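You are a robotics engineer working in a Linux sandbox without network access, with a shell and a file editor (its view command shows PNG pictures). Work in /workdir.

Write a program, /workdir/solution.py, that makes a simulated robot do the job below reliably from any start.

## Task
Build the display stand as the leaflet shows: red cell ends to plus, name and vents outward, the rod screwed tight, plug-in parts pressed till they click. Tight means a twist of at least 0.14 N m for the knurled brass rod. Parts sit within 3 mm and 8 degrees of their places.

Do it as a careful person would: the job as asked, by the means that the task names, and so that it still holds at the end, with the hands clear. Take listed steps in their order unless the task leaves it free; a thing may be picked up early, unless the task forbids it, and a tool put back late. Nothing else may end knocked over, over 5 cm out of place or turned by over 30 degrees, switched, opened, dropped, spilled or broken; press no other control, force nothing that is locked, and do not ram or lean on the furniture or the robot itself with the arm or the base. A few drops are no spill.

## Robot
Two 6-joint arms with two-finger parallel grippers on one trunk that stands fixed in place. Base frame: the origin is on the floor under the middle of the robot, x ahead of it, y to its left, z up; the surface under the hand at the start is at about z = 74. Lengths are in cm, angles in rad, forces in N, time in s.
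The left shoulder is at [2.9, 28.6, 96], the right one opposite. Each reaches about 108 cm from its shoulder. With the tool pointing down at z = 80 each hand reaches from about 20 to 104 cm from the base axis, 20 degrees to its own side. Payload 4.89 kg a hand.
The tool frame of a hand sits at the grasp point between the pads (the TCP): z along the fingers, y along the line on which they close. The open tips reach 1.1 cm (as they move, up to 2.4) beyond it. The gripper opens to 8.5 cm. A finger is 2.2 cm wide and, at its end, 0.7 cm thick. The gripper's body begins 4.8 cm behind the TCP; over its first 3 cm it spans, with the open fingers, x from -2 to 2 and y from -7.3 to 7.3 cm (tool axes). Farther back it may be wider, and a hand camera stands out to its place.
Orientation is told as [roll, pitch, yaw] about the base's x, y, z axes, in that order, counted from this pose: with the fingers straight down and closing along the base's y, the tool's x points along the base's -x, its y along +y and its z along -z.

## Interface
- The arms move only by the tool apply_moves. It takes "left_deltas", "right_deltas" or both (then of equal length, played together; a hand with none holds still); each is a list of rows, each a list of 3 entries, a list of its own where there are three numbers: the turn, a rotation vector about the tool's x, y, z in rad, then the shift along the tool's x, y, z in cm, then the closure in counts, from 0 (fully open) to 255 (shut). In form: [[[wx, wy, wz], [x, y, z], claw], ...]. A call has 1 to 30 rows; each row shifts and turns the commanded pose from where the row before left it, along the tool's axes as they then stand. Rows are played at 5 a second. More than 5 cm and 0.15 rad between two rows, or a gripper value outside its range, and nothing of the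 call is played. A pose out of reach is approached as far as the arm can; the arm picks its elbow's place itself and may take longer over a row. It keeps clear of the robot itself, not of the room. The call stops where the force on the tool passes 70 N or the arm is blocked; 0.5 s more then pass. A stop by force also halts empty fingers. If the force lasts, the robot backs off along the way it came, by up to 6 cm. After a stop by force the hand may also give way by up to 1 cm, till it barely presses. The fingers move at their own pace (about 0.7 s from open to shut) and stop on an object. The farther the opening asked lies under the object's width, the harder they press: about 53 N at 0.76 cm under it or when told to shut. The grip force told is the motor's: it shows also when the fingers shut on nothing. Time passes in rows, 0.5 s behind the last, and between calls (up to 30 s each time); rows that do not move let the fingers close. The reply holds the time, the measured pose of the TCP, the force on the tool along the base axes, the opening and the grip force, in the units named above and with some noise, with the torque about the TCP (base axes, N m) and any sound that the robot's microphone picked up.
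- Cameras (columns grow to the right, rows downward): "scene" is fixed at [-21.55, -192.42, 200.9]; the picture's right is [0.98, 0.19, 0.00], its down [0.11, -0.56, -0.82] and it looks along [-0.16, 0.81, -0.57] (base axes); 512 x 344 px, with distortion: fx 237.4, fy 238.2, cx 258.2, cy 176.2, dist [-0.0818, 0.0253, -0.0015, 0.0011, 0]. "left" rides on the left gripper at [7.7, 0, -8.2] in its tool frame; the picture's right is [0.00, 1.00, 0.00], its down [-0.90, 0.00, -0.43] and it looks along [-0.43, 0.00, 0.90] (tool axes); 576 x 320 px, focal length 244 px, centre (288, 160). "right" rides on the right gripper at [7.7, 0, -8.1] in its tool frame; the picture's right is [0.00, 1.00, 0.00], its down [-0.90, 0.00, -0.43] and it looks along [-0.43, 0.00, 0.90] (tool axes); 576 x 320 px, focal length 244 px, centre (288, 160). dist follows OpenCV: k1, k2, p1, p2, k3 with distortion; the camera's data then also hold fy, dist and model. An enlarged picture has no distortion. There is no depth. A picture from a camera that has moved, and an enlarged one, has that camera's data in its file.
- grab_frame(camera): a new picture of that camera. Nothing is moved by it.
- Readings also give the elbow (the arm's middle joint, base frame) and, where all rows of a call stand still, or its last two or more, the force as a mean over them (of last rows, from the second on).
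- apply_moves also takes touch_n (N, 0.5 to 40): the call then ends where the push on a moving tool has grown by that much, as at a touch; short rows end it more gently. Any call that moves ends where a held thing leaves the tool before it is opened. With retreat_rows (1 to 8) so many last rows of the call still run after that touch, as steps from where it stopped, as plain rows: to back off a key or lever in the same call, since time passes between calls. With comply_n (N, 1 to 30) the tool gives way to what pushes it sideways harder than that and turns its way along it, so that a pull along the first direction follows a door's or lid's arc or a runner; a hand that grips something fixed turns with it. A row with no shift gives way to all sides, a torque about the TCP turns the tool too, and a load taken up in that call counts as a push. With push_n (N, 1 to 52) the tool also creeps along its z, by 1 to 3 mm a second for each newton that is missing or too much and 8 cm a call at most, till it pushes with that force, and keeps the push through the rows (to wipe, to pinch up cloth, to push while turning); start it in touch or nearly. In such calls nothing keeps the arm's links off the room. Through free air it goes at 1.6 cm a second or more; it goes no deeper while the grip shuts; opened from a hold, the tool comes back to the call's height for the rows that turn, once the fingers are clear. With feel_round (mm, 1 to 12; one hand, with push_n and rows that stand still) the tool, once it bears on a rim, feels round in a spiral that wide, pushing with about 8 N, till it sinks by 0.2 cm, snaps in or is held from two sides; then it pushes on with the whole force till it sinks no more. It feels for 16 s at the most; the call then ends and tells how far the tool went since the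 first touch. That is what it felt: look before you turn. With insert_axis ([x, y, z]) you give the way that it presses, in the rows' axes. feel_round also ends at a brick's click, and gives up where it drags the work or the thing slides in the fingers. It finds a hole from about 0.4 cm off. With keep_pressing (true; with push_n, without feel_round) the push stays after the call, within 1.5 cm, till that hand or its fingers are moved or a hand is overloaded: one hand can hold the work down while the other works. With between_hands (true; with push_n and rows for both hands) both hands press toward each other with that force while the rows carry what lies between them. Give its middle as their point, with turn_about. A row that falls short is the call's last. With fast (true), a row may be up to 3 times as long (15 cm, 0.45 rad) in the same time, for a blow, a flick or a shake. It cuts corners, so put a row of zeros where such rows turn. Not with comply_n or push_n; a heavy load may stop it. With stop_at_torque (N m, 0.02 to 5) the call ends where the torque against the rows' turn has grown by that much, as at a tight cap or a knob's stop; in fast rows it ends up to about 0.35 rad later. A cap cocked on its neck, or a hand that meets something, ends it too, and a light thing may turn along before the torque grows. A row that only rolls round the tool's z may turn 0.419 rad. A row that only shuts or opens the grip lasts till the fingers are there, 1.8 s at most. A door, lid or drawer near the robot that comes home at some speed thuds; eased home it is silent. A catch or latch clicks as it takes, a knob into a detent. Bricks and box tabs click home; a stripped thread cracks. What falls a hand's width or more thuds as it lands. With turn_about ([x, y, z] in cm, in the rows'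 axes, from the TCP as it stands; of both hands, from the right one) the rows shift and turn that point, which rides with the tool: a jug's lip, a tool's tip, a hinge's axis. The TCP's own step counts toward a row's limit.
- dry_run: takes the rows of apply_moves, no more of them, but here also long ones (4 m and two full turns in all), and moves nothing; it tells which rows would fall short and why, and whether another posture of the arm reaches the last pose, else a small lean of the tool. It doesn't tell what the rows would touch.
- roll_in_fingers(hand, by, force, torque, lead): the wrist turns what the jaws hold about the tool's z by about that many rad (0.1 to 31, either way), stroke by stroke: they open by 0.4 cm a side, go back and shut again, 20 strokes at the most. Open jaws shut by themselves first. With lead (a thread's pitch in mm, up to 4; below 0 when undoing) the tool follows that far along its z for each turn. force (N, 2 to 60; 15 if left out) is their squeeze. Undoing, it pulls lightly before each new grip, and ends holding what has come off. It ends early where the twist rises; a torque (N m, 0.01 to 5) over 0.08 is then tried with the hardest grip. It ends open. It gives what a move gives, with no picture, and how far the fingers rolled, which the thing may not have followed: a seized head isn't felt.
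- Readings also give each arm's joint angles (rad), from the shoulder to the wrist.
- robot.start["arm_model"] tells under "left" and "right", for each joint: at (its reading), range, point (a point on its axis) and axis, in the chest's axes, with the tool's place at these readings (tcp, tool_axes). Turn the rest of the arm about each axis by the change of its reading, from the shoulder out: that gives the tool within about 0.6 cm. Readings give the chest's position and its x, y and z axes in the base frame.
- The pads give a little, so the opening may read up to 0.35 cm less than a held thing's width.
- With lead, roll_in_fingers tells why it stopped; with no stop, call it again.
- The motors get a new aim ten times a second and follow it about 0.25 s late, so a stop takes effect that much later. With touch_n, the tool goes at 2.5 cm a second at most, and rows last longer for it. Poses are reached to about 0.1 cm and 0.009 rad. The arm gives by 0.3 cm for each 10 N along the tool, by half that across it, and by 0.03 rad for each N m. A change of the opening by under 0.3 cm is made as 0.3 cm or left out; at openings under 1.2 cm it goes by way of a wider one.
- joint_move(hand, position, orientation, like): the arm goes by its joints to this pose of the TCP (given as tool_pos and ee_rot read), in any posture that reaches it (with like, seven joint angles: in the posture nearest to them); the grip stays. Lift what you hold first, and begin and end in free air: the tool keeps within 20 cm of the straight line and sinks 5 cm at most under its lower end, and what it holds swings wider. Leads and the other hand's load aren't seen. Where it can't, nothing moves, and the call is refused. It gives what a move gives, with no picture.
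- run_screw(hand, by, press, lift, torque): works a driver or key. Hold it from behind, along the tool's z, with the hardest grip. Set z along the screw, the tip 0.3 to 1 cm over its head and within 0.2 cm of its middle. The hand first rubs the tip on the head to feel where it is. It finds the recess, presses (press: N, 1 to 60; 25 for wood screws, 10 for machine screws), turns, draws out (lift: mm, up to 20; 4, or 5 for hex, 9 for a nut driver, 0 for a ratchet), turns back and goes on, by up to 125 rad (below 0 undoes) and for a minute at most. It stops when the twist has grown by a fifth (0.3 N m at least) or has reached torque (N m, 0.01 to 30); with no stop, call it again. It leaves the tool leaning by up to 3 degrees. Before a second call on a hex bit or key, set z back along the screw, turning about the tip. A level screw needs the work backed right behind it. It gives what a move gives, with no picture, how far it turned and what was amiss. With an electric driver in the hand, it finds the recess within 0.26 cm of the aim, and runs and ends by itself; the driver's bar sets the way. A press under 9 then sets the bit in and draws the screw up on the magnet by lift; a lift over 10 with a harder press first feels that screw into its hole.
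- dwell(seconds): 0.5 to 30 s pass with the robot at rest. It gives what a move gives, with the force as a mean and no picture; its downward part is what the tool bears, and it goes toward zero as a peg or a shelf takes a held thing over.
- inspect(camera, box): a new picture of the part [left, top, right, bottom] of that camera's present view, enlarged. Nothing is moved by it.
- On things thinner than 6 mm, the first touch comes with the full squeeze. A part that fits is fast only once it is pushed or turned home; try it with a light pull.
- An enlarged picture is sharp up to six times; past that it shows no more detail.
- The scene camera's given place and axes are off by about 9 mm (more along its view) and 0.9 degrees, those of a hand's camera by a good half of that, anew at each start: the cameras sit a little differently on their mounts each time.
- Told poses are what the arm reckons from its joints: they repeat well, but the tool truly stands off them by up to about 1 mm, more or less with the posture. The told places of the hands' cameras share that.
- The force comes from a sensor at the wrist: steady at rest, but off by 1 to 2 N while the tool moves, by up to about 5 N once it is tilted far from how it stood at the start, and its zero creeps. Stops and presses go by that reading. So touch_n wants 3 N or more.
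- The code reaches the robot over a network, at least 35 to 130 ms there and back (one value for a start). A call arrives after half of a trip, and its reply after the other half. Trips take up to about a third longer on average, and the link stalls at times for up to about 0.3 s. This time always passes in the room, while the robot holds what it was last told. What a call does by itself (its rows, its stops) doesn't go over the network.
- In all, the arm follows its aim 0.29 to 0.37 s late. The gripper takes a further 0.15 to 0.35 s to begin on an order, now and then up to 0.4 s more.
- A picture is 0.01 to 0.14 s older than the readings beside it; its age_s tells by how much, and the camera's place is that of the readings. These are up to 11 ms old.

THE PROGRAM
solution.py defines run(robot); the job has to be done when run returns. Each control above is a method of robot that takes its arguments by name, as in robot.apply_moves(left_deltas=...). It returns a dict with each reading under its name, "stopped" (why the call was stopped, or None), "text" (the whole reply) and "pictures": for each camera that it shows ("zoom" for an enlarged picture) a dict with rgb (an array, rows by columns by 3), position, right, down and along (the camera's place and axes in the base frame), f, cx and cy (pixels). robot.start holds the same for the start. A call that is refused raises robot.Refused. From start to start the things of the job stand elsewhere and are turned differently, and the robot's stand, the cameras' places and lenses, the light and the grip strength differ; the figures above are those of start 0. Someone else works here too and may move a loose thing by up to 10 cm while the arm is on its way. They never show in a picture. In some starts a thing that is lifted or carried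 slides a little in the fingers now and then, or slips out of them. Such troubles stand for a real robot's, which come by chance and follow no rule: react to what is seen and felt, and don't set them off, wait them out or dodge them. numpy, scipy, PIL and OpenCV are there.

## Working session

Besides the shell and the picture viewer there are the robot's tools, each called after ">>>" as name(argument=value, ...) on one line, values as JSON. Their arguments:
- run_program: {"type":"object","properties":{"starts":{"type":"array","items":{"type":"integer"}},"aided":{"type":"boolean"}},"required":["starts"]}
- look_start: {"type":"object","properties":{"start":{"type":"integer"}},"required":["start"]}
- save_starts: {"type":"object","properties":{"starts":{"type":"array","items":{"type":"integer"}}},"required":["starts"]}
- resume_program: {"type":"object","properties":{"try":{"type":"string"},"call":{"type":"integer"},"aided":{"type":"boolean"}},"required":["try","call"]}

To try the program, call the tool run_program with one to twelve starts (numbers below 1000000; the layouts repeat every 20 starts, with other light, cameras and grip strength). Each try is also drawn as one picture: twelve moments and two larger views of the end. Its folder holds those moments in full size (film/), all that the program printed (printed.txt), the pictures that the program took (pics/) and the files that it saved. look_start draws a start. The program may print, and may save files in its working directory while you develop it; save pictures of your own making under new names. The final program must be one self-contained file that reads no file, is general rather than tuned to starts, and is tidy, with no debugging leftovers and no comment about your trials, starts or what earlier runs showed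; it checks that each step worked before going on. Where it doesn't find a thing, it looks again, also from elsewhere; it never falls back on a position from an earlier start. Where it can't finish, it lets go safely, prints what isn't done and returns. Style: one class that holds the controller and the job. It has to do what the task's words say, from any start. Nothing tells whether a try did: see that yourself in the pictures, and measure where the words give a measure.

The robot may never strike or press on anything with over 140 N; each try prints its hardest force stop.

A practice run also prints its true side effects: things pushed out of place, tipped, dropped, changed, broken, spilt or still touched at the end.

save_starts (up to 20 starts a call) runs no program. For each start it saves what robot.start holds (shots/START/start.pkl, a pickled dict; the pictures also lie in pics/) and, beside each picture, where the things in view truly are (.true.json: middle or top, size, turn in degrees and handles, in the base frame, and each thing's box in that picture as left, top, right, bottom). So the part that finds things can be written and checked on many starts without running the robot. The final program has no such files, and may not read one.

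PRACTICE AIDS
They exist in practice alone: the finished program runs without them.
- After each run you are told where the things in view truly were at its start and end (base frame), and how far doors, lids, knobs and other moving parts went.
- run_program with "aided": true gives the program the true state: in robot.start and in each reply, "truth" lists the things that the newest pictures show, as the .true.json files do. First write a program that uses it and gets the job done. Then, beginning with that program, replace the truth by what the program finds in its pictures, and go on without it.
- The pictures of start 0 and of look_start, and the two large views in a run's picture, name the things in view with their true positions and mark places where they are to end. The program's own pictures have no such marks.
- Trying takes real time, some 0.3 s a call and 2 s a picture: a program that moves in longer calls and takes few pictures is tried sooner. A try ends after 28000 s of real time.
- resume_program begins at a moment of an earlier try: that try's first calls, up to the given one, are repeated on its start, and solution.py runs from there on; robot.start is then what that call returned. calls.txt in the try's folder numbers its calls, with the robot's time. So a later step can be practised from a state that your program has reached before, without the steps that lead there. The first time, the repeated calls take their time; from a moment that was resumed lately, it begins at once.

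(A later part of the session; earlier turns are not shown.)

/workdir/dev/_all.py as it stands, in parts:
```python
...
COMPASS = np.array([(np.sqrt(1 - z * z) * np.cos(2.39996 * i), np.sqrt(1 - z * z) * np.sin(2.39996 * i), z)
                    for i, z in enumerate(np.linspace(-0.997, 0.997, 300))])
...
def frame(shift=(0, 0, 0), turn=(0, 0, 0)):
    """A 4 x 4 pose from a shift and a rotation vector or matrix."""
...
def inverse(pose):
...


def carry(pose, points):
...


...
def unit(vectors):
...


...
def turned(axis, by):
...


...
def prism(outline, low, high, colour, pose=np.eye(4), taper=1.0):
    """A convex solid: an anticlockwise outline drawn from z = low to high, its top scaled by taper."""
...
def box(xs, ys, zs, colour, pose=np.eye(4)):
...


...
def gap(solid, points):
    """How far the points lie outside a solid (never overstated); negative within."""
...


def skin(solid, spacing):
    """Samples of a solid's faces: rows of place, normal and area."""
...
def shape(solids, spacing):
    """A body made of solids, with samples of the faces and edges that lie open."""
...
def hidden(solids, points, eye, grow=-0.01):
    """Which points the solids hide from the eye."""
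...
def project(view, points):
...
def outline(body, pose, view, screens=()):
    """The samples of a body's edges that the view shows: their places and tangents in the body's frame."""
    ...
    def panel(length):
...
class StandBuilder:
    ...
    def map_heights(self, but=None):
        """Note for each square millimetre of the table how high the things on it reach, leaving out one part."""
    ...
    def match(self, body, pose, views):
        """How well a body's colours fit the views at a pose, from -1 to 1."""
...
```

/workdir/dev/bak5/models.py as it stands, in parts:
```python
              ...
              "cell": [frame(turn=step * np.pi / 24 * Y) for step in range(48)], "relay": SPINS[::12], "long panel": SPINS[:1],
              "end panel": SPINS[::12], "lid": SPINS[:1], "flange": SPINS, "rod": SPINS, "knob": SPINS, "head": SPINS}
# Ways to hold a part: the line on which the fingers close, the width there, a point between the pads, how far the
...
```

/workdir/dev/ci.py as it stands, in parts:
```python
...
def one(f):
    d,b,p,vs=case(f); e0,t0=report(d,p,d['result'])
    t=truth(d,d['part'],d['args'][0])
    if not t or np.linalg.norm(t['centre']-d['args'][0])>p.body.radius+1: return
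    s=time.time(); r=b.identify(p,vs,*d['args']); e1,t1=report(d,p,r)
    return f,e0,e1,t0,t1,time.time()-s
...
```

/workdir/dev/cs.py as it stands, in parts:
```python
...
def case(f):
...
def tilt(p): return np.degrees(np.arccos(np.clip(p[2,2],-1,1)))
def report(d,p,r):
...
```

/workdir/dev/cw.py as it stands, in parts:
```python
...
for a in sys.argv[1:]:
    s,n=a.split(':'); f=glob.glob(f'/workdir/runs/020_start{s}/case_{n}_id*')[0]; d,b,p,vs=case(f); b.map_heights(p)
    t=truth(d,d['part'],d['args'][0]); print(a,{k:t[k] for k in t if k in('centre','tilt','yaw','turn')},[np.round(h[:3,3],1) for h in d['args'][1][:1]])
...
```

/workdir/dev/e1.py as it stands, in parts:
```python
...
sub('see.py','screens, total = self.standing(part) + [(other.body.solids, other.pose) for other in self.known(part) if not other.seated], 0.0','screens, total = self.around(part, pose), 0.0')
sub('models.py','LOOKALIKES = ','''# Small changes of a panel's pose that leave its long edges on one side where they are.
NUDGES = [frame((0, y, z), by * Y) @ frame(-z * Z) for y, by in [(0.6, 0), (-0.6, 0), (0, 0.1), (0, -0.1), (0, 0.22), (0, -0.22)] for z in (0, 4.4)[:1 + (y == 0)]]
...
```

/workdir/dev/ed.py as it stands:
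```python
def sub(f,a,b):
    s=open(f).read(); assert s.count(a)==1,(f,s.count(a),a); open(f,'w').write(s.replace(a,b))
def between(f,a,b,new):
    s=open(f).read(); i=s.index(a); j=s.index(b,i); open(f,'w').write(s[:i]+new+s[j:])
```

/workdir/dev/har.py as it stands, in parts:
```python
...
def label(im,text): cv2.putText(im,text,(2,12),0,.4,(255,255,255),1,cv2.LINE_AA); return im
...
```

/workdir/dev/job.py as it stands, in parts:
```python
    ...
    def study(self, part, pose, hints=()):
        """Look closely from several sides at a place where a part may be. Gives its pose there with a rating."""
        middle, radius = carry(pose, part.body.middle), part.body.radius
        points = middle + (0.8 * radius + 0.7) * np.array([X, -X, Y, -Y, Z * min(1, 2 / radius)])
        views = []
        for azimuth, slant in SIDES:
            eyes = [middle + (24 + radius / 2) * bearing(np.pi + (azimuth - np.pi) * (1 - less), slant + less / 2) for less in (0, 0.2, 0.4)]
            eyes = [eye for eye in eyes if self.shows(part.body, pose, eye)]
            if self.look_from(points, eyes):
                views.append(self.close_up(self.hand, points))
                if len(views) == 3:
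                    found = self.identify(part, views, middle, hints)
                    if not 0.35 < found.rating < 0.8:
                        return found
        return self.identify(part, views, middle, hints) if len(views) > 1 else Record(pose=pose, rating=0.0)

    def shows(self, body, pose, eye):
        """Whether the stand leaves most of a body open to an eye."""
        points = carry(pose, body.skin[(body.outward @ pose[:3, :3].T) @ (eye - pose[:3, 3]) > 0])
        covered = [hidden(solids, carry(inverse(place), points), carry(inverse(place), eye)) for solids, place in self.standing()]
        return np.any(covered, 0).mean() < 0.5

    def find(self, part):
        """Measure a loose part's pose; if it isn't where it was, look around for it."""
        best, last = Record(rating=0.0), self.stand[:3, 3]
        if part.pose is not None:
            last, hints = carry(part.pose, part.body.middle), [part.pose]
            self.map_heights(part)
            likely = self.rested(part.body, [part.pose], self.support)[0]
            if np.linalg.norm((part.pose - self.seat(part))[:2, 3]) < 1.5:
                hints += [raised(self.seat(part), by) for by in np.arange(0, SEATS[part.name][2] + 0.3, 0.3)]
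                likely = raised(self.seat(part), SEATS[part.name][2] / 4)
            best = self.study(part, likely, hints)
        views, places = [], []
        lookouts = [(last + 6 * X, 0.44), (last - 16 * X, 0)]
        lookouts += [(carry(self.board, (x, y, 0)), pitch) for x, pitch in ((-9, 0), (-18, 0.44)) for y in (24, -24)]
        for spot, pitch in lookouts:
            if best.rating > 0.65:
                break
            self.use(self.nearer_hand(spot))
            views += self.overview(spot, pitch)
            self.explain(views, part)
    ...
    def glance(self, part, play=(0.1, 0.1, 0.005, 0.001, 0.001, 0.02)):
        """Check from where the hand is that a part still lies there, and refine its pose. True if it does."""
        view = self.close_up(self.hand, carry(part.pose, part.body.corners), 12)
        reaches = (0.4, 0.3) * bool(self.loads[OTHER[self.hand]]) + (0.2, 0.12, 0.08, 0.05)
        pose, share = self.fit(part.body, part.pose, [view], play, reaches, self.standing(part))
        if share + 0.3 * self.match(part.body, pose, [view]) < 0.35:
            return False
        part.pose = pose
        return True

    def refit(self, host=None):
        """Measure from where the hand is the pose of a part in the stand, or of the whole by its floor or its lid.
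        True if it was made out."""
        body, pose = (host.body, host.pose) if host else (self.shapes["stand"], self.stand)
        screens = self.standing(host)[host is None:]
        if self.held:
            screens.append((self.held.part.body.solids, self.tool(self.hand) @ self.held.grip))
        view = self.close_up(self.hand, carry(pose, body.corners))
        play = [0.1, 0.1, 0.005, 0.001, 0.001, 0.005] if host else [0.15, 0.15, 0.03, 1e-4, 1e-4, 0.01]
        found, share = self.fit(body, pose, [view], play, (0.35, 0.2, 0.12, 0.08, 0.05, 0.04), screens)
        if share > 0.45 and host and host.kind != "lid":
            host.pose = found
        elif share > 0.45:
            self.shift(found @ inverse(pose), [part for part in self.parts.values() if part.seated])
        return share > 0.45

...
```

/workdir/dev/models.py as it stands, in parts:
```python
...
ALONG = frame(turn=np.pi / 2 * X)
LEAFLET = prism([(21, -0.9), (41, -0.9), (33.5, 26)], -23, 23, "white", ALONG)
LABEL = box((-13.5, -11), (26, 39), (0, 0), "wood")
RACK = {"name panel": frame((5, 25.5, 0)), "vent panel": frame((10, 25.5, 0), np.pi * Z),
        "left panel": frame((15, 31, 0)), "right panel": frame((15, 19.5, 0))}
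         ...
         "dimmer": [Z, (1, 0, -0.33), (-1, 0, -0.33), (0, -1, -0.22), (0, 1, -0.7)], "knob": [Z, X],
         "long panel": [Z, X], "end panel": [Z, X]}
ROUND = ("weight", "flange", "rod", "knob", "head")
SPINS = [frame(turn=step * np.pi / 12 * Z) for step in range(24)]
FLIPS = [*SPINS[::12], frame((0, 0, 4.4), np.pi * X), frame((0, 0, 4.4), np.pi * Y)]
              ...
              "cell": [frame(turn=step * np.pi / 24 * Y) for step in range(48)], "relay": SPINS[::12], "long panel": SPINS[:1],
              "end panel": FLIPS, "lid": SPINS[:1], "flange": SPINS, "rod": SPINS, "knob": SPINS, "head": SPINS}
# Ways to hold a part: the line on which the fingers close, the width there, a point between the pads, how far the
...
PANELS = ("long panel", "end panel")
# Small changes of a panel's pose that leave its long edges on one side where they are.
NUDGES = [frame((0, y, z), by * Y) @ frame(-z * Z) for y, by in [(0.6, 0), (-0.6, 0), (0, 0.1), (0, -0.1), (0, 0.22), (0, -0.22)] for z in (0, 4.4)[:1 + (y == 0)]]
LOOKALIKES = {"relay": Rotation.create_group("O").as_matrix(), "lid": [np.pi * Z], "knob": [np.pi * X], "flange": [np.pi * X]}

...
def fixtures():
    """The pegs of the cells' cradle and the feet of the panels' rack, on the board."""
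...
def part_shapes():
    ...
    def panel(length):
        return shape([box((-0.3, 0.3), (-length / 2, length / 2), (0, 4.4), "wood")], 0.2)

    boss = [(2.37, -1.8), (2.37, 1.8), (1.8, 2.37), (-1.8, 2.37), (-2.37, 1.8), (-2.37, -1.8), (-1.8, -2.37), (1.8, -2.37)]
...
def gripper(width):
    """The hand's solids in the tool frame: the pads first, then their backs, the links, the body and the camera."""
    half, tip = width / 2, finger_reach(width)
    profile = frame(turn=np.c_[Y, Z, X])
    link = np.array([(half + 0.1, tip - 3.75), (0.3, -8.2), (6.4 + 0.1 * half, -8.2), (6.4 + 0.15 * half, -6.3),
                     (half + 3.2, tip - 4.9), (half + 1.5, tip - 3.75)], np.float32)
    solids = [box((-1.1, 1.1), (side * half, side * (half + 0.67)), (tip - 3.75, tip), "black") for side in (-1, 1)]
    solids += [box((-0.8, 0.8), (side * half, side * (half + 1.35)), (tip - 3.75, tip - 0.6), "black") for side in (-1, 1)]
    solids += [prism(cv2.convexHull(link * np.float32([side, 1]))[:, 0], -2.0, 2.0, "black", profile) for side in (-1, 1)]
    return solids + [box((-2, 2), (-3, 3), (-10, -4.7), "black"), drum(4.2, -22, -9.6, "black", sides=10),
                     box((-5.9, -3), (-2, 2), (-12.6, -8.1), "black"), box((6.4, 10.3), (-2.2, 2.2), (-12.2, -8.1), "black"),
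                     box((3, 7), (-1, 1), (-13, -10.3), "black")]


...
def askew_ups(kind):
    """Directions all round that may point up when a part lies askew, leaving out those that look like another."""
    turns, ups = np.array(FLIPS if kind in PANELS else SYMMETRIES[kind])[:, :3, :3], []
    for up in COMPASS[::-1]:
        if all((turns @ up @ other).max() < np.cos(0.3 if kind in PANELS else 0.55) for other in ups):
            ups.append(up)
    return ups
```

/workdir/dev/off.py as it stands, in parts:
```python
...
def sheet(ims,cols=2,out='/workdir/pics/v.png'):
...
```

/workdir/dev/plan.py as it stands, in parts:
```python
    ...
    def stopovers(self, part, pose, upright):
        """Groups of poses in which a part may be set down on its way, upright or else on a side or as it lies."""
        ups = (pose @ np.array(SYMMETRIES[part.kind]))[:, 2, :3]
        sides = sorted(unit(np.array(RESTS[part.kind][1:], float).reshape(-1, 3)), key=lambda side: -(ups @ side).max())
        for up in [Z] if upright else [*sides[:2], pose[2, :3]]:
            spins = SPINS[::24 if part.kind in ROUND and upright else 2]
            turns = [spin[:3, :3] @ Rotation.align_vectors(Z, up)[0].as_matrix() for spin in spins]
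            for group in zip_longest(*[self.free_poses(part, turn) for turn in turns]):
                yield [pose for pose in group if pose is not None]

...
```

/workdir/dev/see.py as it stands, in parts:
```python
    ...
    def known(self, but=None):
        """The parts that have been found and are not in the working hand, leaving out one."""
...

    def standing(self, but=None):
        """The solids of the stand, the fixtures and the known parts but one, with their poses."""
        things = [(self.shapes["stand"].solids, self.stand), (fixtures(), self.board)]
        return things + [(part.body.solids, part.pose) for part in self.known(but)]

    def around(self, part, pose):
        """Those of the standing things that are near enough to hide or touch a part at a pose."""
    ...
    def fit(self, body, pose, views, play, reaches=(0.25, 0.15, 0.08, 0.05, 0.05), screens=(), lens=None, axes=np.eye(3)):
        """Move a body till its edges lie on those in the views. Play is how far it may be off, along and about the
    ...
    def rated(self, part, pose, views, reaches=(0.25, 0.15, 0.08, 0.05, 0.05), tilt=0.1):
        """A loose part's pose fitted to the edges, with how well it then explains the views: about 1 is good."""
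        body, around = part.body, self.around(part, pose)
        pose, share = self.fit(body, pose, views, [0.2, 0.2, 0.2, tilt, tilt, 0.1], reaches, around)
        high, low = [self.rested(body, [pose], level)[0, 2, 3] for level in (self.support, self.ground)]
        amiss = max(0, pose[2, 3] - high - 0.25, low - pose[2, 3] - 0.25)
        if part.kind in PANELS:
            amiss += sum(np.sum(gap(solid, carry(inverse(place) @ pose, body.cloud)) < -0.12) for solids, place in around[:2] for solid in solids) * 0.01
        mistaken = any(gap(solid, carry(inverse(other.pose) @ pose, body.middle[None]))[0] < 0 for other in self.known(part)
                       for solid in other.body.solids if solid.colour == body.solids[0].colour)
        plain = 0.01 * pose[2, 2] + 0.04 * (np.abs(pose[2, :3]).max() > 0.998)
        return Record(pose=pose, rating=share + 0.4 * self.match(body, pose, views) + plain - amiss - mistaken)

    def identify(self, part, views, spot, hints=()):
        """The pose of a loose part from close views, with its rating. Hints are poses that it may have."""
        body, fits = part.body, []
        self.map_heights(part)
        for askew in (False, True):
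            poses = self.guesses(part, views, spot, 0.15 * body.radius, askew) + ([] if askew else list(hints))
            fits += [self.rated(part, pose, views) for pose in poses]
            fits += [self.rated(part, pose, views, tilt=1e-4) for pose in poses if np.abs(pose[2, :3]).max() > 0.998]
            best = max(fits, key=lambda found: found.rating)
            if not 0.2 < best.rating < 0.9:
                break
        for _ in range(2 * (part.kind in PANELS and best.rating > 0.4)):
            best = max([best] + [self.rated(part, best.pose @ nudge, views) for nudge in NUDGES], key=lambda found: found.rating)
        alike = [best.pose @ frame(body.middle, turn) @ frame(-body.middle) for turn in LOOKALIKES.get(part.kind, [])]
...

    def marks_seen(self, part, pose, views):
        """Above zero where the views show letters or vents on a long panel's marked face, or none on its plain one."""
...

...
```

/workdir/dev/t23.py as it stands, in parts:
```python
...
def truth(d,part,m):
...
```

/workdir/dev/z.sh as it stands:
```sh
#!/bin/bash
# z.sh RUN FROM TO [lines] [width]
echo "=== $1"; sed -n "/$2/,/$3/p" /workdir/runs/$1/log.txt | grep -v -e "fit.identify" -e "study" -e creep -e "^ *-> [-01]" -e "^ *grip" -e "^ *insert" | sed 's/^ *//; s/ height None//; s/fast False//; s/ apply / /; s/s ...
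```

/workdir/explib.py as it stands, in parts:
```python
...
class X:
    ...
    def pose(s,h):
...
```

View /workdir/pics/v.png

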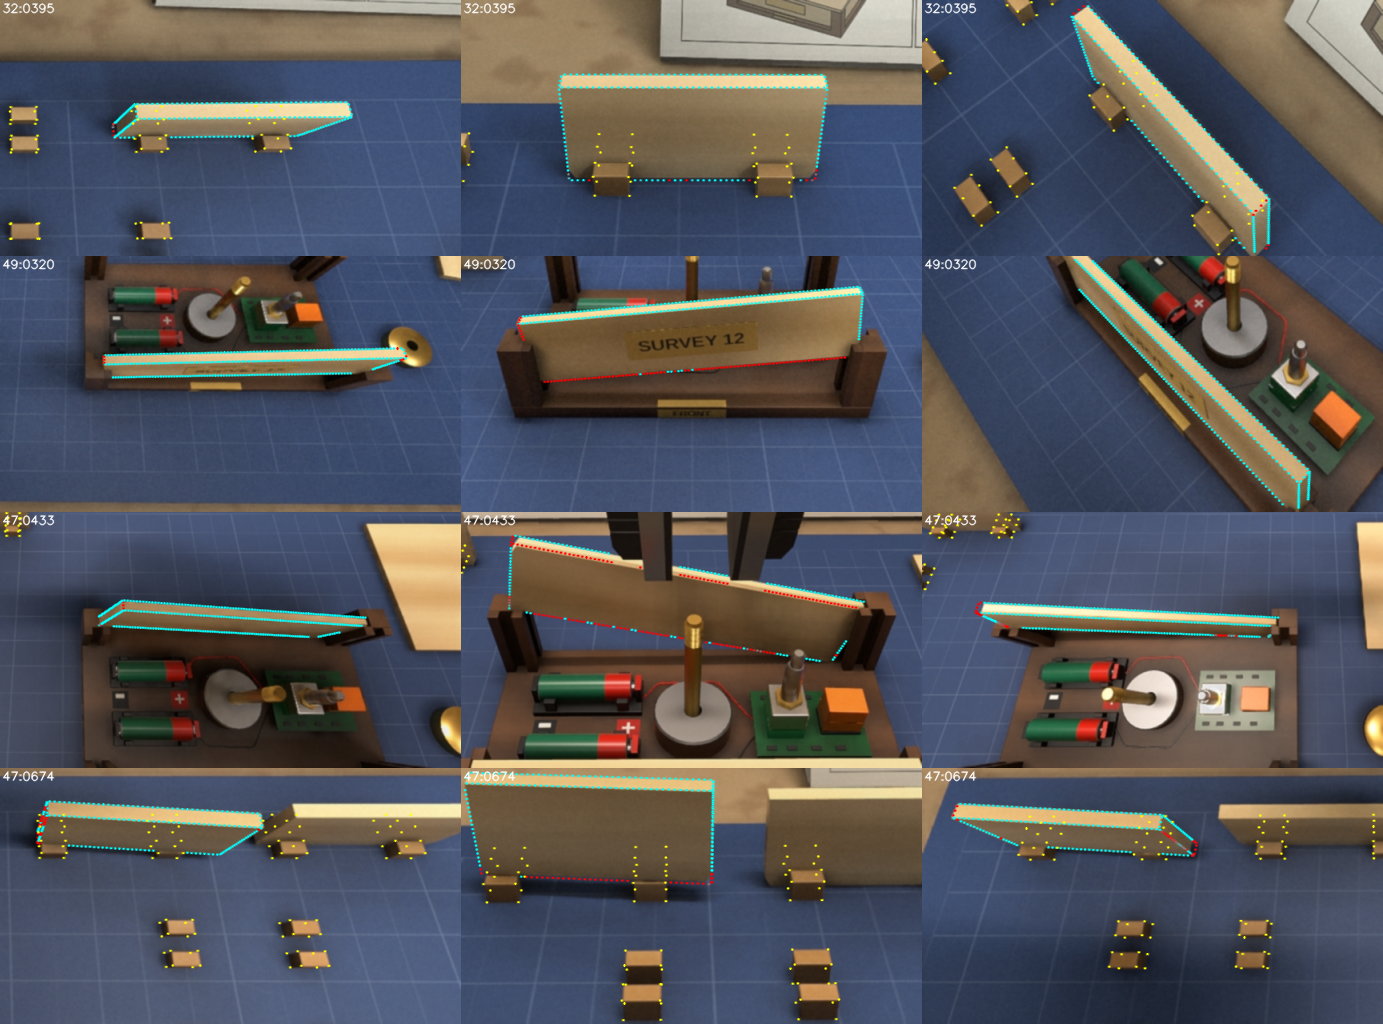

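```bash
cd /workdir/dev; cat > cx.py <<'E'
from cs import *
ims=[]
def ortho(v,pose,p,x):
    L=p.body.corners[:,1].max(); out=[]
    for e in (-1,1):
        y,z=np.meshgrid(e*L+np.linspace(-1.25,1.25,100)-e*.6,np.linspace(5,-.6,224)); P=carry(pose,np.stack([np.full_like(y,x),y,z],-1).reshape(-1,3)); q=(project(v,P)-.5).astype(np.float32).reshape(224,100,2)
        out.append(cv2.remap(v.rgb,q[...,0],q[...,1],cv2.INTER_CUBIC))
    return np.hstack(out)
n=0
for f in sorted(glob.glob('/workdir/runs/020*/case_*_id_*panel.pkl')):
    d,b,p,vs=case(f); r=d['result']; e,_=report(d,p,r)
    if e>.3 or r.rating<.9 or (abs(r.pose[2,2])>.5 and n>3): continue
    n+=abs(r.pose[2,2])>.5
    w=[unit(carry(inverse(r.pose),v.pose[:3,3])-p.body.middle)[0] for v in vs]; i=np.argmax(np.abs(w))
    t=truth(d,d['part'],carry(r.pose,p.body.middle))
    ims.append(label(ortho(vs[i],r.pose,p,.3*np.sign(w[i])),f[23:25]+':'+f[31:35]+f[-13:-9]+f" {t['tilt']}"))
print(len(ims)); sheet(ims[:21],7)
E
python3 cx.py
```

```text
16
```

View /workdir/pics/v.png

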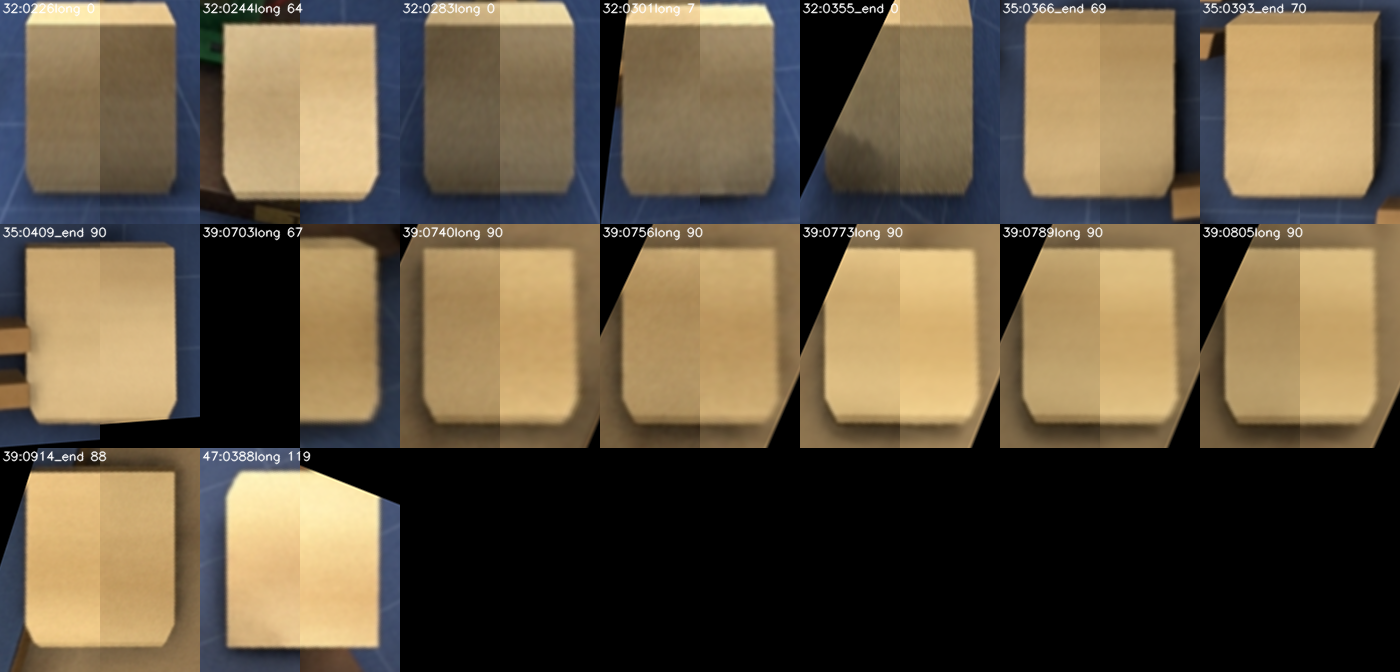

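```bash
cd /workdir/dev; cat > e2.py <<'E'
from ed import *
sub('models.py','''        return shape([box((-0.3, 0.3), (-length / 2, length / 2), (0, 4.4), "wood")], 0.2)
''','''        side = [(length / 2 - 0.28, 0), (length / 2, 0.6), (length / 2, 4.4)]
        return shape([prism(side + [(-y, z) for y, z in side[::-1]], -0.3, 0.3, "wood", PROFILE)], 0.2)
''')
sub('models.py','''    profile = frame(turn=np.c_[Y, Z, X])
''','')
sub('models.py','"black", profile)','"black", PROFILE)')
sub('models.py','LEAFLET = ','PROFILE = frame(turn=np.c_[Y, Z, X])\nLEAFLET = ')
sub('models.py','"end panel": FLIPS,','"end panel": SPINS[::12],')
between('models.py',"# Small changes of a panel's",'LOOKALIKES = ','''# Changes of a panel's pose that leave some of its edges where they are: slides, and turns about an edge.
NUDGES = [frame(by * way) for way in (Y, Z) for by in (-1.3, -0.6, 0.6, 1.3)]
NUDGES += [frame(z * Z, by * Y) @ frame(-z * Z) for z in (0, 4.4) for by in (-0.45, -0.25, -0.1, 0.1, 0.25, 0.45)]
NUDGES += [frame(y * Y, by * X) @ frame(-y * Y) for y in (-6, 6) for by in (-0.08, 0.08)]
''')
between('see.py','        for _ in range(2 * (part.kind in PANELS','        alike = ','''        for _ in range(5 * (part.kind in PANELS and best.rating > 0.3)):
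            better = max((self.rated(part, best.pose @ nudge, views) for nudge in NUDGES), key=lambda found: found.rating)
            if better.rating < best.rating + 0.01:
                break
            best = better
''')
between('see.py','        if part.kind in PANELS:\n            unmoved','    def marks_seen','''        if part.kind in PANELS:
            best.pose = max((best.pose @ flip for flip in FLIPS), key=lambda pose: self.way_round(part, pose, views))
        return best

    def way_round(self, part, pose, views):
        """How likely a panel is to lie this way round: by its cut lower corners, its marks and how it was last known."""
        unmoved = np.abs(carry(pose, part.body.middle) - carry(part.pose, part.body.middle)).max() < 1
        edges = self.fit(part.body, pose, views, [1e-3] * 6, (0.04,), self.around(part, pose))[1]
        marks = self.marks_seen(part, pose, views) if part.kind == "long panel" else 0
        return 3 * part.body.radius * edges + marks + 0.3 * pose[2, 2] + (0.15 + 0.3 * unmoved) * pose[:3, 1] @ part.pose[:3, 1]

''')
sub('see.py','''for solids, place in around[:2] for solid in solids) * 0.01''','''for solids, place in around for solid in solids) * 0.005''')
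sub('job.py','''            best = self.study(part, likely, hints)
''','''            hints += [self.board @ place for place in RACK.values() if part.kind in PANELS
                      and np.linalg.norm((self.board @ place - part.pose)[:2, 3]) < 4]
            best = self.study(part, likely, hints)
''')
E
python3 e2.py; python3 - <<'E'
from ed import *
sub('ci.py',"s=time.time(); r=b.identify(p,vs,*d['args']); e1,t1=report(d,p,r)","""s=time.time(); sp,h=d['args']; h=list(h)+[b.board@q for q in RACK.values() if p.kind in PANELS and p.pose is not None and np.linalg.norm((b.board@q-p.pose)[:2,3])<4]; r=b.identify(p,vs,sp,h); e1,t1=report(d,p,r)
    if p.kind in PANELS:
        w=[b.way_round(p,r.pose@fl,vs) for fl in FLIPS]; t1+=f' margins {w[0]-w[1]:.2f} {w[0]-max(w[2:]):.2f}'
        if abs(tilt(r.pose)-t['tilt'])>15 or w[0]-max(w[2:])<.3: e1=max(e1,.26)""")
E
export OMP_NUM_THREADS=1 OPENBLAS_NUM_THREADS=1; time python3 ci.py 020 long end
```

```text
34:0277_longpanel 1.20 err[-0.41 -0.02 -0.05] tilt 10/0 at[-4.4 -0.   3.3] margins 1.40 1.25 (was 0.39)
35:0382_endpanel 1.12 err[0.02 0.07 0.02] tilt 68/70 at[11.8 28.6  1. ] margins 0.26 1.17 (was 7.00)
39:0740_longpanel 1.09 err[0.04 0.03 0.1 ] tilt 87/90 at[-23.4  -0.7  -0.6] margins 5.35 0.78 (was 0.26)
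39:0756_longpanel 1.01 err[-0.01 -0.02  0.2 ] tilt 87/90 at[-28.8  -2.9  -0.7] margins 5.87 1.43 (was 0.22)
39:0773_longpanel 1.06 err[-0.01 -0.01  0.1 ] tilt 87/90 at[-26.5  -8.3  -0.7] margins 5.90 1.49 (was 0.27)
39:0789_longpanel 1.04 err[-0.    0.08  0.11] tilt 87/90 at[-24.1  -2.9  -0.7] margins 5.84 1.45 (was 0.27)
46:0399_endpanel 0.88 err[0.04 0.01 0.11] tilt 26/154 at[-0.8  9.1  5.9] margins 0.89 0.71 (was 0.12)
46:0434_endpanel 0.62 err[-0.04  0.01  0.16] tilt 0/180 at[0.  9.6 3.1] margins 0.30 0.90 (was 0.16)
47:0433_longpanel 0.92 err[-0.02 -0.07 -0.01] tilt 14/166 at[4.7 0.1 5.3] margins 1.39 0.78 (was 0.35)
47:0465_longpanel 0.99 err[-0.02 -0.04  0.07] tilt 14/166 at[ 4.8 -0.2  5.3] margins 1.26 0.78 (was 0.38)
47:0498_longpanel 0.95 err[-0.01  0.02  0.08] tilt 14/166 at[ 4.7 -0.1  5.3] margins 1.19 0.37 (was 0.29)
47:0529_longpanel 0.95 err[-0.02 -0.09  0.02] tilt 14/165 at[4.9 1.  5.4] margins 1.43 0.87 (was 0.08)
47:0561_longpanel 0.99 err[ 0.05  0.03 -0.03] tilt 15/165 at[ 5.1 -1.   5.5] margins 1.27 0.12 (was 0.07)
47:0593_longpanel 0.94 err[ 0.06 -0.02 -0.03] tilt 14/166 at[4.8 0.4 5.4] margins 1.43 0.69 (was 0.06)
47:0628_longpanel 1.06 err[-0.31 -0.2   0.08] tilt 9/180 at[ 4.1 -0.8  3.1] margins 0.58 1.10 (was 0.14)
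47:0674_endpanel 0.43 err[ 0.08  1.43 -1.91] tilt 62/0 at[14.1 28.8  5.2] margins 0.12 0.43 (was 2.61)
48:0403_longpanel 1.02 err[ 0.04  0.1  -0.31] tilt 12/15 at[ 4.8 -0.2  5.7] margins 1.47 1.17 (was 0.17)
53:0458_endpanel 0.43 err[ 0.5   5.08 -7.26] tilt 59/0 at[2.9 9.2 9.6] margins 0.09 0.68 (was 8.99)
74 bad before 25 now 18 time 6.9
real	4m21.682s
user	8m29.006s
sys	0m0.303s
```

```bash
cd /workdir/dev; cat > cy.py <<'E'
from cs import *
for a in sys.argv[1:]:
    s,n=a.split(':'); f=glob.glob(f'/workdir/runs/020_start{s}/case_{n}_id*')[0]; d,b,p,vs=case(f); b.map_heights(p)
    t=truth(d,d['part'],d['args'][0]); yaw=np.radians(t.get('yaw',t.get('turn',0))+90); tl=np.radians(t['tilt']); c=[]
    for sg in (1,-1):
        R=turned(Z,yaw)@turned(X,sg*tl); c.append(b.rated(p,frame(t['centre']-R@p.body.middle,R),vs,tilt=1e-4))
    for r in (max(c,key=lambda r:r.rating),b.identify(p,vs,*d['args'])):
        ar=b.around(p,r.pose); g=np.min([gap(so,carry(inverse(pl)@r.pose,p.body.cloud)) for sos,pl in ar for so in sos],0)
        print(a,report(d,p,r)[1],'share',b.fit(p.body,r.pose,vs,[1e-3]*6,(.05,),ar)[1].round(2),'match',b.match(p.body,r.pose,vs).round(2),'n',[len(outline(p.body,r.pose,v,ar)) for v in vs],'pen',g.min().round(2),(g<-.12).sum(),(g<-.06).sum(),len(g))
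E
python3 cy.py 34:0277 47:0628 47:0674 48:0309 48:0403
```

```text
34:0277 1.17 err[-0.03  0.01 -0.01] tilt 0/0 at[-4.8 -0.   3.2] share 0.99 match 0.32 n [172, 180, 173] pen 0.01 0 0 1286
34:0277 1.20 err[-0.41 -0.02 -0.05] tilt 10/0 at[-4.4 -0.   3.3] share 0.99 match 0.53 n [187, 183, 188] pen -0.2 4 39 1286
47:0628 0.23 err[ 0.05 -0.1   0.13] tilt 180/180 at[ 3.8 -0.9  3.1] share 0.95 match 0.27 n [239, 222, 206] pen -0.14 171 171 1286
47:0628 1.06 err[-0.31 -0.2   0.08] tilt 9/180 at[ 4.1 -0.8  3.1] share 0.9 match 0.38 n [212, 222, 222] pen -0.11 0 104 1286
47:0674 1.01 err[ 0.04 -0.02  0.15] tilt 0/0 at[14.1 30.2  3.2] share 0.88 match 0.2 n [186, 185, 183] pen -0.01 0 0 658
47:0674 0.43 err[ 0.08  1.43 -1.91] tilt 62/0 at[14.1 28.8  5.2] share 0.35 match 0.27 n [106, 93, 196] pen -0.21 3 3 658
48:0309 1.23 err[-0.02  0.12  0.05] tilt 0/0 at[ 4.8 -0.   3.2] share 1.0 match 0.47 n [184, 184, 176] pen 0.01 0 0 1286
48:0309 1.23 err[-0.02  0.12  0.05] tilt 0/0 at[ 4.8 -0.   3.2] share 1.0 match 0.47 n [184, 184, 176] pen 0.01 0 0 1286
48:0403 1.03 err[-0.03  0.19  0.05] tilt 15/15 at[ 4.8 -0.3  5.3] share 0.83 match 0.55 n [302, 295, 316] pen -0.15 3 8 1286
48:0403 1.02 err[ 0.04  0.1  -0.31] tilt 12/15 at[ 4.8 -0.2  5.7] share 0.81 match 0.49 n [298, 301, 302] pen -0.03 0 0 1286
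```

```bash
cd /workdir/dev; cat > e3.py <<'E'
from ed import *
between('see.py','        if part.kind in PANELS:\n            amiss +=','        mistaken = ','''        if part.kind in PANELS:
            depth = -min(gap(solid, carry(inverse(place) @ pose, body.cloud)).min() for solids, place in self.standing()[:2] for solid in solids)
            amiss += np.clip(depth - 0.08, 0, 0.15)
''')
sub('see.py','plain = 0.01 * pose[2, 2] + 0.04 * (np.abs(pose[2, :3]).max() > 0.998)','plain = 0.01 * pose[2, 2] + (0.08 if part.kind in PANELS else 0.04) * (np.abs(pose[2, :3]).max() > 0.998)')
sub('see.py','''    def standing(self, but=None):
        """The solids of the stand, the fixtures and the known parts but one, with their poses."""
        things = [(self.shapes["stand"].solids, self.stand), (fixtures(), self.board)]
        return things + [(part.body.solids, part.pose) for part in self.known(but)]
''','''    def standing(self, but=None):
        """The solids of the stand, the fixtures and the known parts but one, with their poses."""
        things = [(self.shapes["stand"].solids, self.stand), (fixtures(), self.board)]
        return things + [(part.body.solids, part.pose) for part in self.known(but)]
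''')
sub('job.py','eyes = [eye for eye in eyes if self.shows(part.body, pose, eye)]','eyes = [eye for eye in eyes if self.shows(part, pose, eye)]')
between('job.py','    def shows(self','    def find(self','''    def shows(self, part, pose, eye):
        """Whether the things around leave most of a part open to an eye."""
        points = carry(pose, part.body.skin[(part.body.outward @ pose[:3, :3].T) @ (eye - pose[:3, 3]) > 0])
        covered = np.zeros(len(points), bool)
        for solids, place in self.around(part, pose):
            covered |= hidden(solids, carry(inverse(place), points), carry(inverse(place), eye))
        return covered.mean() < 0.5

''')
sub('job.py','play, reaches, self.standing(part))','play, reaches, self.around(part, part.pose))')
sub('job.py','''        screens = self.standing(host)[host is None:]
''','''        screens = self.around(host, pose) if host else [(part.body.solids, part.pose) for part in self.known()]
''')
sub('models.py','"end panel": [Z, X]}','"end panel": [Z, X, Y]}')
sub('plan.py','for up in [Z] if upright else [*sides[:2], pose[2, :3]]:','for up in [Z] if upright else [pose[2, :3]] if part.kind in PANELS else [*sides[:2], pose[2, :3]]:')
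E
python3 e3.py; export OMP_NUM_THREADS=1 OPENBLAS_NUM_THREADS=1; time python3 ci.py 020 weight cell dimmer relay lid flange rod knob head
```

```text
32:0124_cell 1.28 err[-0.14 -0.1  -0.03] tilt 0/12 at[-3.6 14.9  0.8] (was 0.68)
34:0619_knob 0.80 err[-0.04  0.04  0.1 ] tilt 3/0 at[-16.   -0.1  -0.2] (was 0.29)
35:0137_cell 1.16 err[-0.01  0.03  0.02] tilt 0/79 at[-37.4  14.9  -0.2] (was 7.90)
37:0128_cell 1.03 err[0.13 0.02 0.03] tilt 9/16 at[1.9 5.6 2.7] (was 0.13)
37:0145_cell 1.17 err[0.08 0.03 0.02] tilt 0/7 at[1.9 5.5 2.2] (was 0.52)
39:0180_dimmer 0.17 err[ 2.24 -0.39  2.07] tilt 127/0 at[-23.3  12.   -0.2] (was 5.30)
39:0973_lid 0.70 err[ 0.6  -1.46 -0.52] tilt 23/23 at[  2.5 -11.2   6. ] (was 0.18)
46:0110_cell 1.28 err[ 0.1  -0.05 -0.01] tilt 0/8 at[-18.6  11.3  -0.2] (was 0.80)
46:0217_dimmer 0.82 err[-0.18  0.01 -0.03] tilt 3/0 at[-17.8   1.1   1.8] (was 1.19)
46:0489_lid 0.49 err[-2.07 -4.55 -4.97] tilt 126/22 at[ 4.9 -9.8  9.8] (was 5.86)
46:0497_lid 0.54 err[-0.02 -2.34  0.09] tilt 160/22 at[  2.9 -11.9   4.7] (was 3.57)
47:0212_dimmer 0.14 err[ 0.12 -1.37 -0.18] tilt 18/12 at[-16.1  -2.2   2.6] (was 1.20)
48:0574_rod 0.45 err[-0.1  -0.06  0.32] tilt 95/96 at[ -6.3 -24.8   0.8] (was 0.41)
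48:0664_knob 0.79 err[ 0.06 -0.03  0.26] tilt 4/0 at[-0.  -4.8  6.9] (was 0.18)
48:0672_knob 0.72 err[ 0.08 -0.04  0.26] tilt 0/0 at[-0.1 -4.8  6.9] (was 0.26)
105 bad before 21 now 15 time 2.8
real	2m32.766s
user	4m55.899s
sys	0m0.625s
```

```bash
cd /workdir/dev; cat > e4.py <<'E'
from ed import *
between('models.py',"# Changes of a panel's pose",'LOOKALIKES = ','')
s=open('models.py').read()+'''

@lru_cache(None)
def nudges(kind):
    """Changes of a part's pose that leave some of its edges where they are: slides, and turns about a corner."""
    body = part_shapes()[kind]
    low, high, scale = body.corners.min(0), body.corners.max(0), min(1, body.radius / 5)
    slides = [frame(by * scale * axis) for axis in (X, Y, Z) for by in (-1.3, -0.6, 0.6, 1.3)]
    return slides + [frame(corner, by * scale * axis / np.linalg.norm(np.cross(axis, high - low))) @ frame(-corner)
                     for axis in (X, Y, Z) for corner in (low, high) for by in (-2, -1.1, -0.5, 0.5, 1.1, 2)]
'''
open('models.py','w').write(s)
between('see.py','        for _ in range(5 * (part.kind in PANELS','            if better.rating <','''        for _ in range(5 * (0.3 < best.rating < (1.15 if part.kind in PANELS else 0.9))):
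            better = max((self.rated(part, best.pose @ nudge, views) for nudge in nudges(part.kind)), key=lambda found: found.rating)
''')
E
python3 e4.py; export OMP_NUM_THREADS=1 OPENBLAS_NUM_THREADS=1; (time python3 ci.py 020 weight dimmer relay lid flange rod knob head; python3 ci.py 020 long end) 2>&1 | cut -c1-150
```

```text
34:0619_knob 0.80 err[-0.04  0.04  0.1 ] tilt 3/0 at[-16.   -0.1  -0.2] (was 0.29)
39:0180_dimmer 0.17 err[ 2.24 -0.39  2.07] tilt 127/0 at[-23.3  12.   -0.2] (was 5.30)
46:0489_lid 0.51 err[-2.22 -4.34 -5.42] tilt 127/22 at[  5.1 -10.   10.2] (was 5.86)
46:0497_lid 1.05 err[ 0.01 -0.49  1.13] tilt 158/22 at[  2.8 -13.8   3.7] (was 3.57)
47:0212_dimmer 0.14 err[ 0.12 -1.37 -0.18] tilt 18/12 at[-16.1  -2.2   2.6] (was 1.20)
48:0664_knob 0.82 err[ 0.06 -0.02  0.26] tilt 5/0 at[-0.  -4.8  6.9] (was 0.18)
48:0672_knob 0.75 err[ 0.07 -0.03  0.3 ] tilt 0/0 at[-0.  -4.8  6.8] (was 0.26)
96 bad before 14 now 7 time 4.1

real	3m21.079s
user	6m31.092s
sys	0m0.574s
32:0347_endpanel 0.53 err[-2.61  2.71 -2.26] tilt 38/0 at[ 6.5 12.7  4.5] margins 0.18 0.51 (was 7.42)
35:0382_endpanel 1.06 err[0.02 0.07 0.06] tilt 68/70 at[11.8 28.6  0.9] margins 0.30 0.96 (was 7.00)
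39:0740_longpanel 1.13 err[0.04 0.03 0.1 ] tilt 87/90 at[-23.4  -0.7  -0.6] margins 5.35 0.78 (was 0.26)
39:0756_longpanel 1.05 err[-0.01 -0.02  0.2 ] tilt 87/90 at[-28.8  -2.9  -0.7] margins 5.87 1.43 (was 0.22)
39:0773_longpanel 1.10 err[-0.01 -0.01  0.1 ] tilt 87/90 at[-26.5  -8.3  -0.7] margins 5.90 1.49 (was 0.27)
39:0789_longpanel 1.08 err[-0.    0.08  0.11] tilt 87/90 at[-24.1  -2.9  -0.7] margins 5.84 1.45 (was 0.27)
46:0399_endpanel 0.85 err[0.04 0.01 0.11] tilt 26/154 at[-0.8  9.1  5.9] margins 0.89 0.78 (was 0.12)
46:0434_endpanel 0.99 err[-0.04  0.01  0.16] tilt 0/180 at[0.  9.6 3.1] margins 0.30 0.90 (was 0.16)
47:0433_longpanel 0.96 err[-0.02 -0.07 -0.01] tilt 14/166 at[4.7 0.1 5.3] margins 1.40 0.72 (was 0.35)
47:0465_longpanel 1.00 err[-0.02 -0.03  0.07] tilt 14/166 at[ 4.8 -0.2  5.3] margins 1.26 0.84 (was 0.38)
47:0498_longpanel 0.99 err[-0.02  0.03  0.1 ] tilt 14/166 at[ 4.7 -0.1  5.3] margins 1.22 0.52 (was 0.29)
47:0529_longpanel 0.99 err[-0.01 -0.07 -0.05] tilt 15/165 at[4.9 0.9 5.4] margins 1.31 0.35 (was 0.08)
47:0561_longpanel 0.99 err[ 0.05  0.03 -0.03] tilt 15/165 at[ 5.1 -1.   5.5] margins 1.27 0.12 (was 0.07)
47:0593_longpanel 0.95 err[ 0.04 -0.04  0.03] tilt 15/166 at[4.8 0.4 5.4] margins 1.44 0.77 (was 0.06)
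47:0628_longpanel 1.05 err[ 0.05 -0.1   0.14] tilt 0/180 at[ 3.8 -0.9  3.1] margins 0.52 0.90 (was 0.14)
47:0674_endpanel 0.77 err[-0.56  0.51 -0.23] tilt 21/0 at[14.7 29.7  3.5] margins 0.28 0.72 (was 2.61)
53:0458_endpanel 0.77 err[-2.5   8.3  -3.13] tilt 56/0 at[5.9 6.1 5.4] margins 0.03 0.67 (was 8.99)
74 bad before 25 now 17 time 8.7
```

```bash
cd /workdir/dev; cat > e5.py <<'E'
from ed import *
between('see.py','        if part.kind in PANELS:\n            depth =','        mistaken = ','''        if part.kind in PANELS:
            depths = [-gap(solid, carry(inverse(place) @ pose, body.cloud)).min() for solids, place in around for solid in solids]
            amiss += np.clip(2 * (max(depths, default=0) - 0.12), 0, 0.3)
''')
sub('models.py','    for up in COMPASS[::-1]:\n','    for up in COMPASS[::-1][:110 if kind == "lid" else None]:\n')
E
python3 e5.py; export OMP_NUM_THREADS=1 OPENBLAS_NUM_THREADS=1; python3 cy.py 34:0277 47:0628 53:0458 32:0347 48:0403| cut -c1-170; ./z.sh 020_start48 "install vent" "install left" 60 140; grep -a -n "weigh\|slid" /workdir/runs/020_start47/log.txt | sed -n '19,34p' | cut -c1-150
```

```text
34:0277 1.21 err[-0.03  0.01 -0.01] tilt 0/0 at[-4.8 -0.   3.2] share 0.99 match 0.32 n [172, 180, 173] pen 0.01 0 0 1286
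34:0277 1.21 err[-0.03  0.01 -0.01] tilt 0/0 at[-4.8 -0.   3.2] share 0.99 match 0.32 n [172, 180, 173] pen 0.01 0 0 1286
47:0628 1.09 err[ 0.05 -0.1   0.13] tilt 180/180 at[ 3.8 -0.9  3.1] share 0.95 match 0.27 n [239, 222, 206] pen -0.14 171 171 1286
47:0628 1.07 err[ 0.05 -0.1   0.14] tilt 0/180 at[ 3.8 -0.9  3.1] share 0.94 match 0.19 n [247, 220, 214] pen -0.14 166 166 1286
53:0458 1.12 err[-0.03 -0.02  0.07] tilt 0/0 at[ 3.3 14.4  2.2] share 0.89 match 0.35 n [157, 168, 156] pen 2.07 0 0 658
53:0458 0.94 err[-1.45  9.08 -5.5 ] tilt 6/0 at[4.9 5.3 7.8] share 0.86 match 0.11 n [42, 0, 43] pen -0.05 0 0 658
32:0347 1.06 err[-0.09  0.    0.  ] tilt 0/0 at[ 4.  15.4  2.2] share 0.81 match 0.38 n [155, 155, 139] pen 2.85 0 0 658
32:0347 0.53 err[-2.61  2.71 -2.26] tilt 38/0 at[ 6.5 12.7  4.5] share 0.43 match 0.15 n [85, 66, 88] pen 1.07 0 0 658
48:0403 1.00 err[-0.03  0.19  0.05] tilt 15/15 at[ 4.8 -0.3  5.3] share 0.83 match 0.55 n [302, 295, 316] pen -0.15 3 8 1286
48:0403 1.11 err[-0.02  0.17 -0.02] tilt 14/15 at[ 4.8 -0.3  5.4] share 0.87 match 0.54 n [296, 296, 318] pen -0.08 0 4 1286
=== 020_start48
install ventP @282
marks 0.36 y
found ventP <[82.03 22.46 74.85] 0> true[-.03 .04 .05] tilt0
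plan left seat w0.6 take<[82.04 25.76 79.69] 180> give<[76.84 .17 80.64] 180> 
gl LP #291 1.00 0.47 [-.035 -.001 .]
gl LP #294 0.91 0.28 [.043 .021 .]
weigh LP #297 0.78 0.13 [.02 -. .] [. . -.] true[-. .03 .04] tilt0
weigh LP #299 0.70 0.09 [.03 .02 -.02] [. . -.] true[-.06 .03 -.02] tilt0
rf stand #300 0.63 0.25 [.008 .013 .006]
INJECTED ventP at
SLIP ventP
marks 0.15 y
found ventP <[77.52 -3.12 75.88] 9> true[-.37 .12 .05] tilt0
plan left seat w0.6 take<[76.76 .3 80.66] 170> give<[76.85 .31 80.64] 175> 
gl LP #312 0.98 0.46 [.015 -.002 .]
gl LP #315 0.94 0.26 [-.027 .056 .]
weigh LP #318 0.71 0.10 [.01 -.02 .02] [. -. -.] true[.03 .09 -.14] tilt8
weigh LP #321 0.56 0.13 [.03 -.02 .03] [-. -. .] true[-.04 .15 -.37] tilt6
rf stand #322 0.32 0.14 [.016 .03 -.003]
find_stand @322
fit[find_stand] stand #324 0.33 -0.10 [.296 .079 -.]
fit[find_stand] stand #324 0.56 0.00 [.076 -.048 -.]
fit[find_stand] stand #324 0.56 0.00 [.179 -.035 -.]
fit[find_stand] stand #324 0.56 0.00 [.02 -.037 -.]
fit[find_stand] stand #324 0.11 -0.16 [.15 -.451 .]
fit[find_stand] stand #324 0.13 -0.44 [.274 -.293 .]
fit[find_stand] stand #324 0.13 -0.47 [.2 -.272 .]
fit[find_stand] stand #324 0.10 -0.71 [-.034 -.227 -.]
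fit[find_stand] stand #324 0.20 -0.25 [.028 .077 .]
fit[find_stand] stand #324 0.21 -0.41 [-.02 .174 -.]
fit[find_stand] stand #324 0.14 -0.47 [-.055 .146 -.]
weigh LP #329 0.38 0.13 [.05 .02 .01] [-. -. -.] true[-.03 .15 -.38] tilt6
rf stand #330 0.62 0.26 [-.016 -. .001]
settle x5 p[77.48 .37 85.67]
#336 t629 l n30 push6 comp1 p[77.49 .42 83.87] f[-1.6, 0.0, 6.4] w0.59 
#337 t636 l n30 push6 comp1 p[77.39 .41 83.86] f[0.1, -0.7, 6.2] w0.59 
#338 t653 l n8 push9 feel1.5 p[77.48 .39 83.84] f[-1.3, 1.5, 7.2] w0.59 went: [0.07, -0.03, -0.03]
#339 t660 l n30 push7 comp1 p[77.47 .39 83.91] f[-0.7, -0.5, 7.0] w0.59 
#340 t677 l n8 push9 feel2.0 p[77.56 .39 83.74] f[1.1, 0.3, 7.6] w0.59 went: [0.09, -0.01, -0.18]
#341 t683 l n29 push8 comp1 p[77.58 .39 83.74] f[0.6, 0.7, 8.4] w0.59 
#342 t700 l n8 push9 feel2.5 p[77.76 .43 83.72] f[6.1, 2.3, 5.2] w0.59 went: [0.19, 0.08, -0.01]
after ventP  true[-.46 -.35 4.59] tilt6
marks 0.0 y
found ventP <[77.91 -1.91 78.54] 13> true[.1 .11 -.39] tilt15
plan left seat w0.6 take<[77.72 .34 84.02] 172> give<[77.56 .4 80.65] 175> 
gl LP #354 0.86 0.31 [.058 -.035 .]
gl LP #357 0.77 0.26 [.007 -.023 .]
weigh LP #360 0.80 0.11 [.05 -.01 .03] [-. -. -.] true[-.02 .19 -.5] tilt15
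weigh LP #362 0.64 0.11 [.04 -.01 -.34] [-. -. -.] true[-.04 .13 -.16] tilt3
rf stand #363 0.64 0.29 [.019 .002 .002]
settle x5 p[77.52 .4 85.96]
#369 t751 l n30 push6 comp1 p[77.58 .73 85.2] f[2.0, -1.2, 4.9] w0.59 
#370 t758 l n30 push6 comp1 p[77.63 .74 85.19] f[0.8, -0.7, 4.5] w0.59 
#371 t775 l n8 push9 feel1.5 p[77.62 .74 85.16] f[1.2, -0.6, 7.1] w0.59 went: [-0.01, 0.01, -0.03]
#372 t782 l n30 push7 comp1 p[77.69 .74 85.17] f[1.2, -0.6, 6.7] w0.59 
#373 t799 l n8 push9 feel2.0 p[77.65 .75 85.15] f[3.6, -0.9, 6.3] w0.59 went: [-0.04, 0.01, -0.02]
#374 t806 l n30 push8 comp1 p[77.9 .75 85.13] f[2.5, -1.3, 6.4] w0.59 
#375 t822 l n8 push9 feel2.5 p[77.59 .72 85.09] f[2.9, -9.8, 7.6] w0.59 went: [-0.28, -0.02, -0.02]
weigh LP #379 0.50 0.07 [.05 .02 -.02] [-. . -.01] true[-.11 .06 .03] tilt1
rf stand #380 0.58 0.25 [-.074 .029 .003]
70:    weigh dimmer #146 0.49 0.11 moved [. .02 -.01] [. -. -.] true[.03 -.02 .01] tilt112
82:  weigh dimmer #165 0.39 0.08 moved [-. .04 -.01] [-. . .] true[.09 .01 .06] tilt108
84:    weigh dimmer #167 0.39 0.02 moved [.05 . -.06] [. -. .] true[.02 -.04 .16] tilt108
110:  weigh dimmer #203 0.50 0.08 moved [.01 -.04 -.06] [-. -. .] true[.09 -.05 -.02] tilt108
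124:  weigh dimmer #232 0.45 0.02 moved [-. -. -.02] [-. . -.] true[-.06 -.02 .07] tilt12
126:    weigh dimmer #234 0.46 0.22 moved [-.01 .01 .01] [-. -. .] true[.05 .01 .1] tilt1
143:  weigh relay #259 0.78 0.83 moved [-.04 .07 -.13] [-. .01 .] true[.04 -.04 .15] tilt90
145:    weigh relay #261 0.80 0.20 moved [.04 .05 -.01] [. -. .] true[-.05 .01 .22] tilt89
169:  weigh relay #300 0.97 0.93 moved [-.07 .09 -.28] [-. .07 .] true[.16 -.07 .27] tilt90
171:    weigh relay #302 0.87 0.04 moved [-.02 .06 -.02] [-. .04 -.] true[-.07 -.27 .14] tilt4
184:  weigh relay #321 1.00 0.20 moved [.07 -.02 -.08] [-. .06 .] true[.06 .06 .12] tilt0
186:    weigh relay #323 1.00 0.05 moved [-.04 .01 -.01] [-. . .] true[.05 .01 .17] tilt3
205:  weigh long panel #350 0.89 0.05 moved [-.04 -.02 -.03] [-. . .] true[.07 -.02 .1] tilt1
207:    weigh long panel #352 0.96 0.06 moved [-.01 .01 .] [-. . -.] true[.07 -.05 .11] tilt0
223:  weigh long panel #376 0.96 0.07 moved [.05 -.01 .02] [-. -. .] true[.07 -.01 .14] tilt0
225:    weigh long panel #378 0.73 0.03 moved [.05 -.02 .02] [-. -. -.] true[-.01 -.02 .13] tilt0
```

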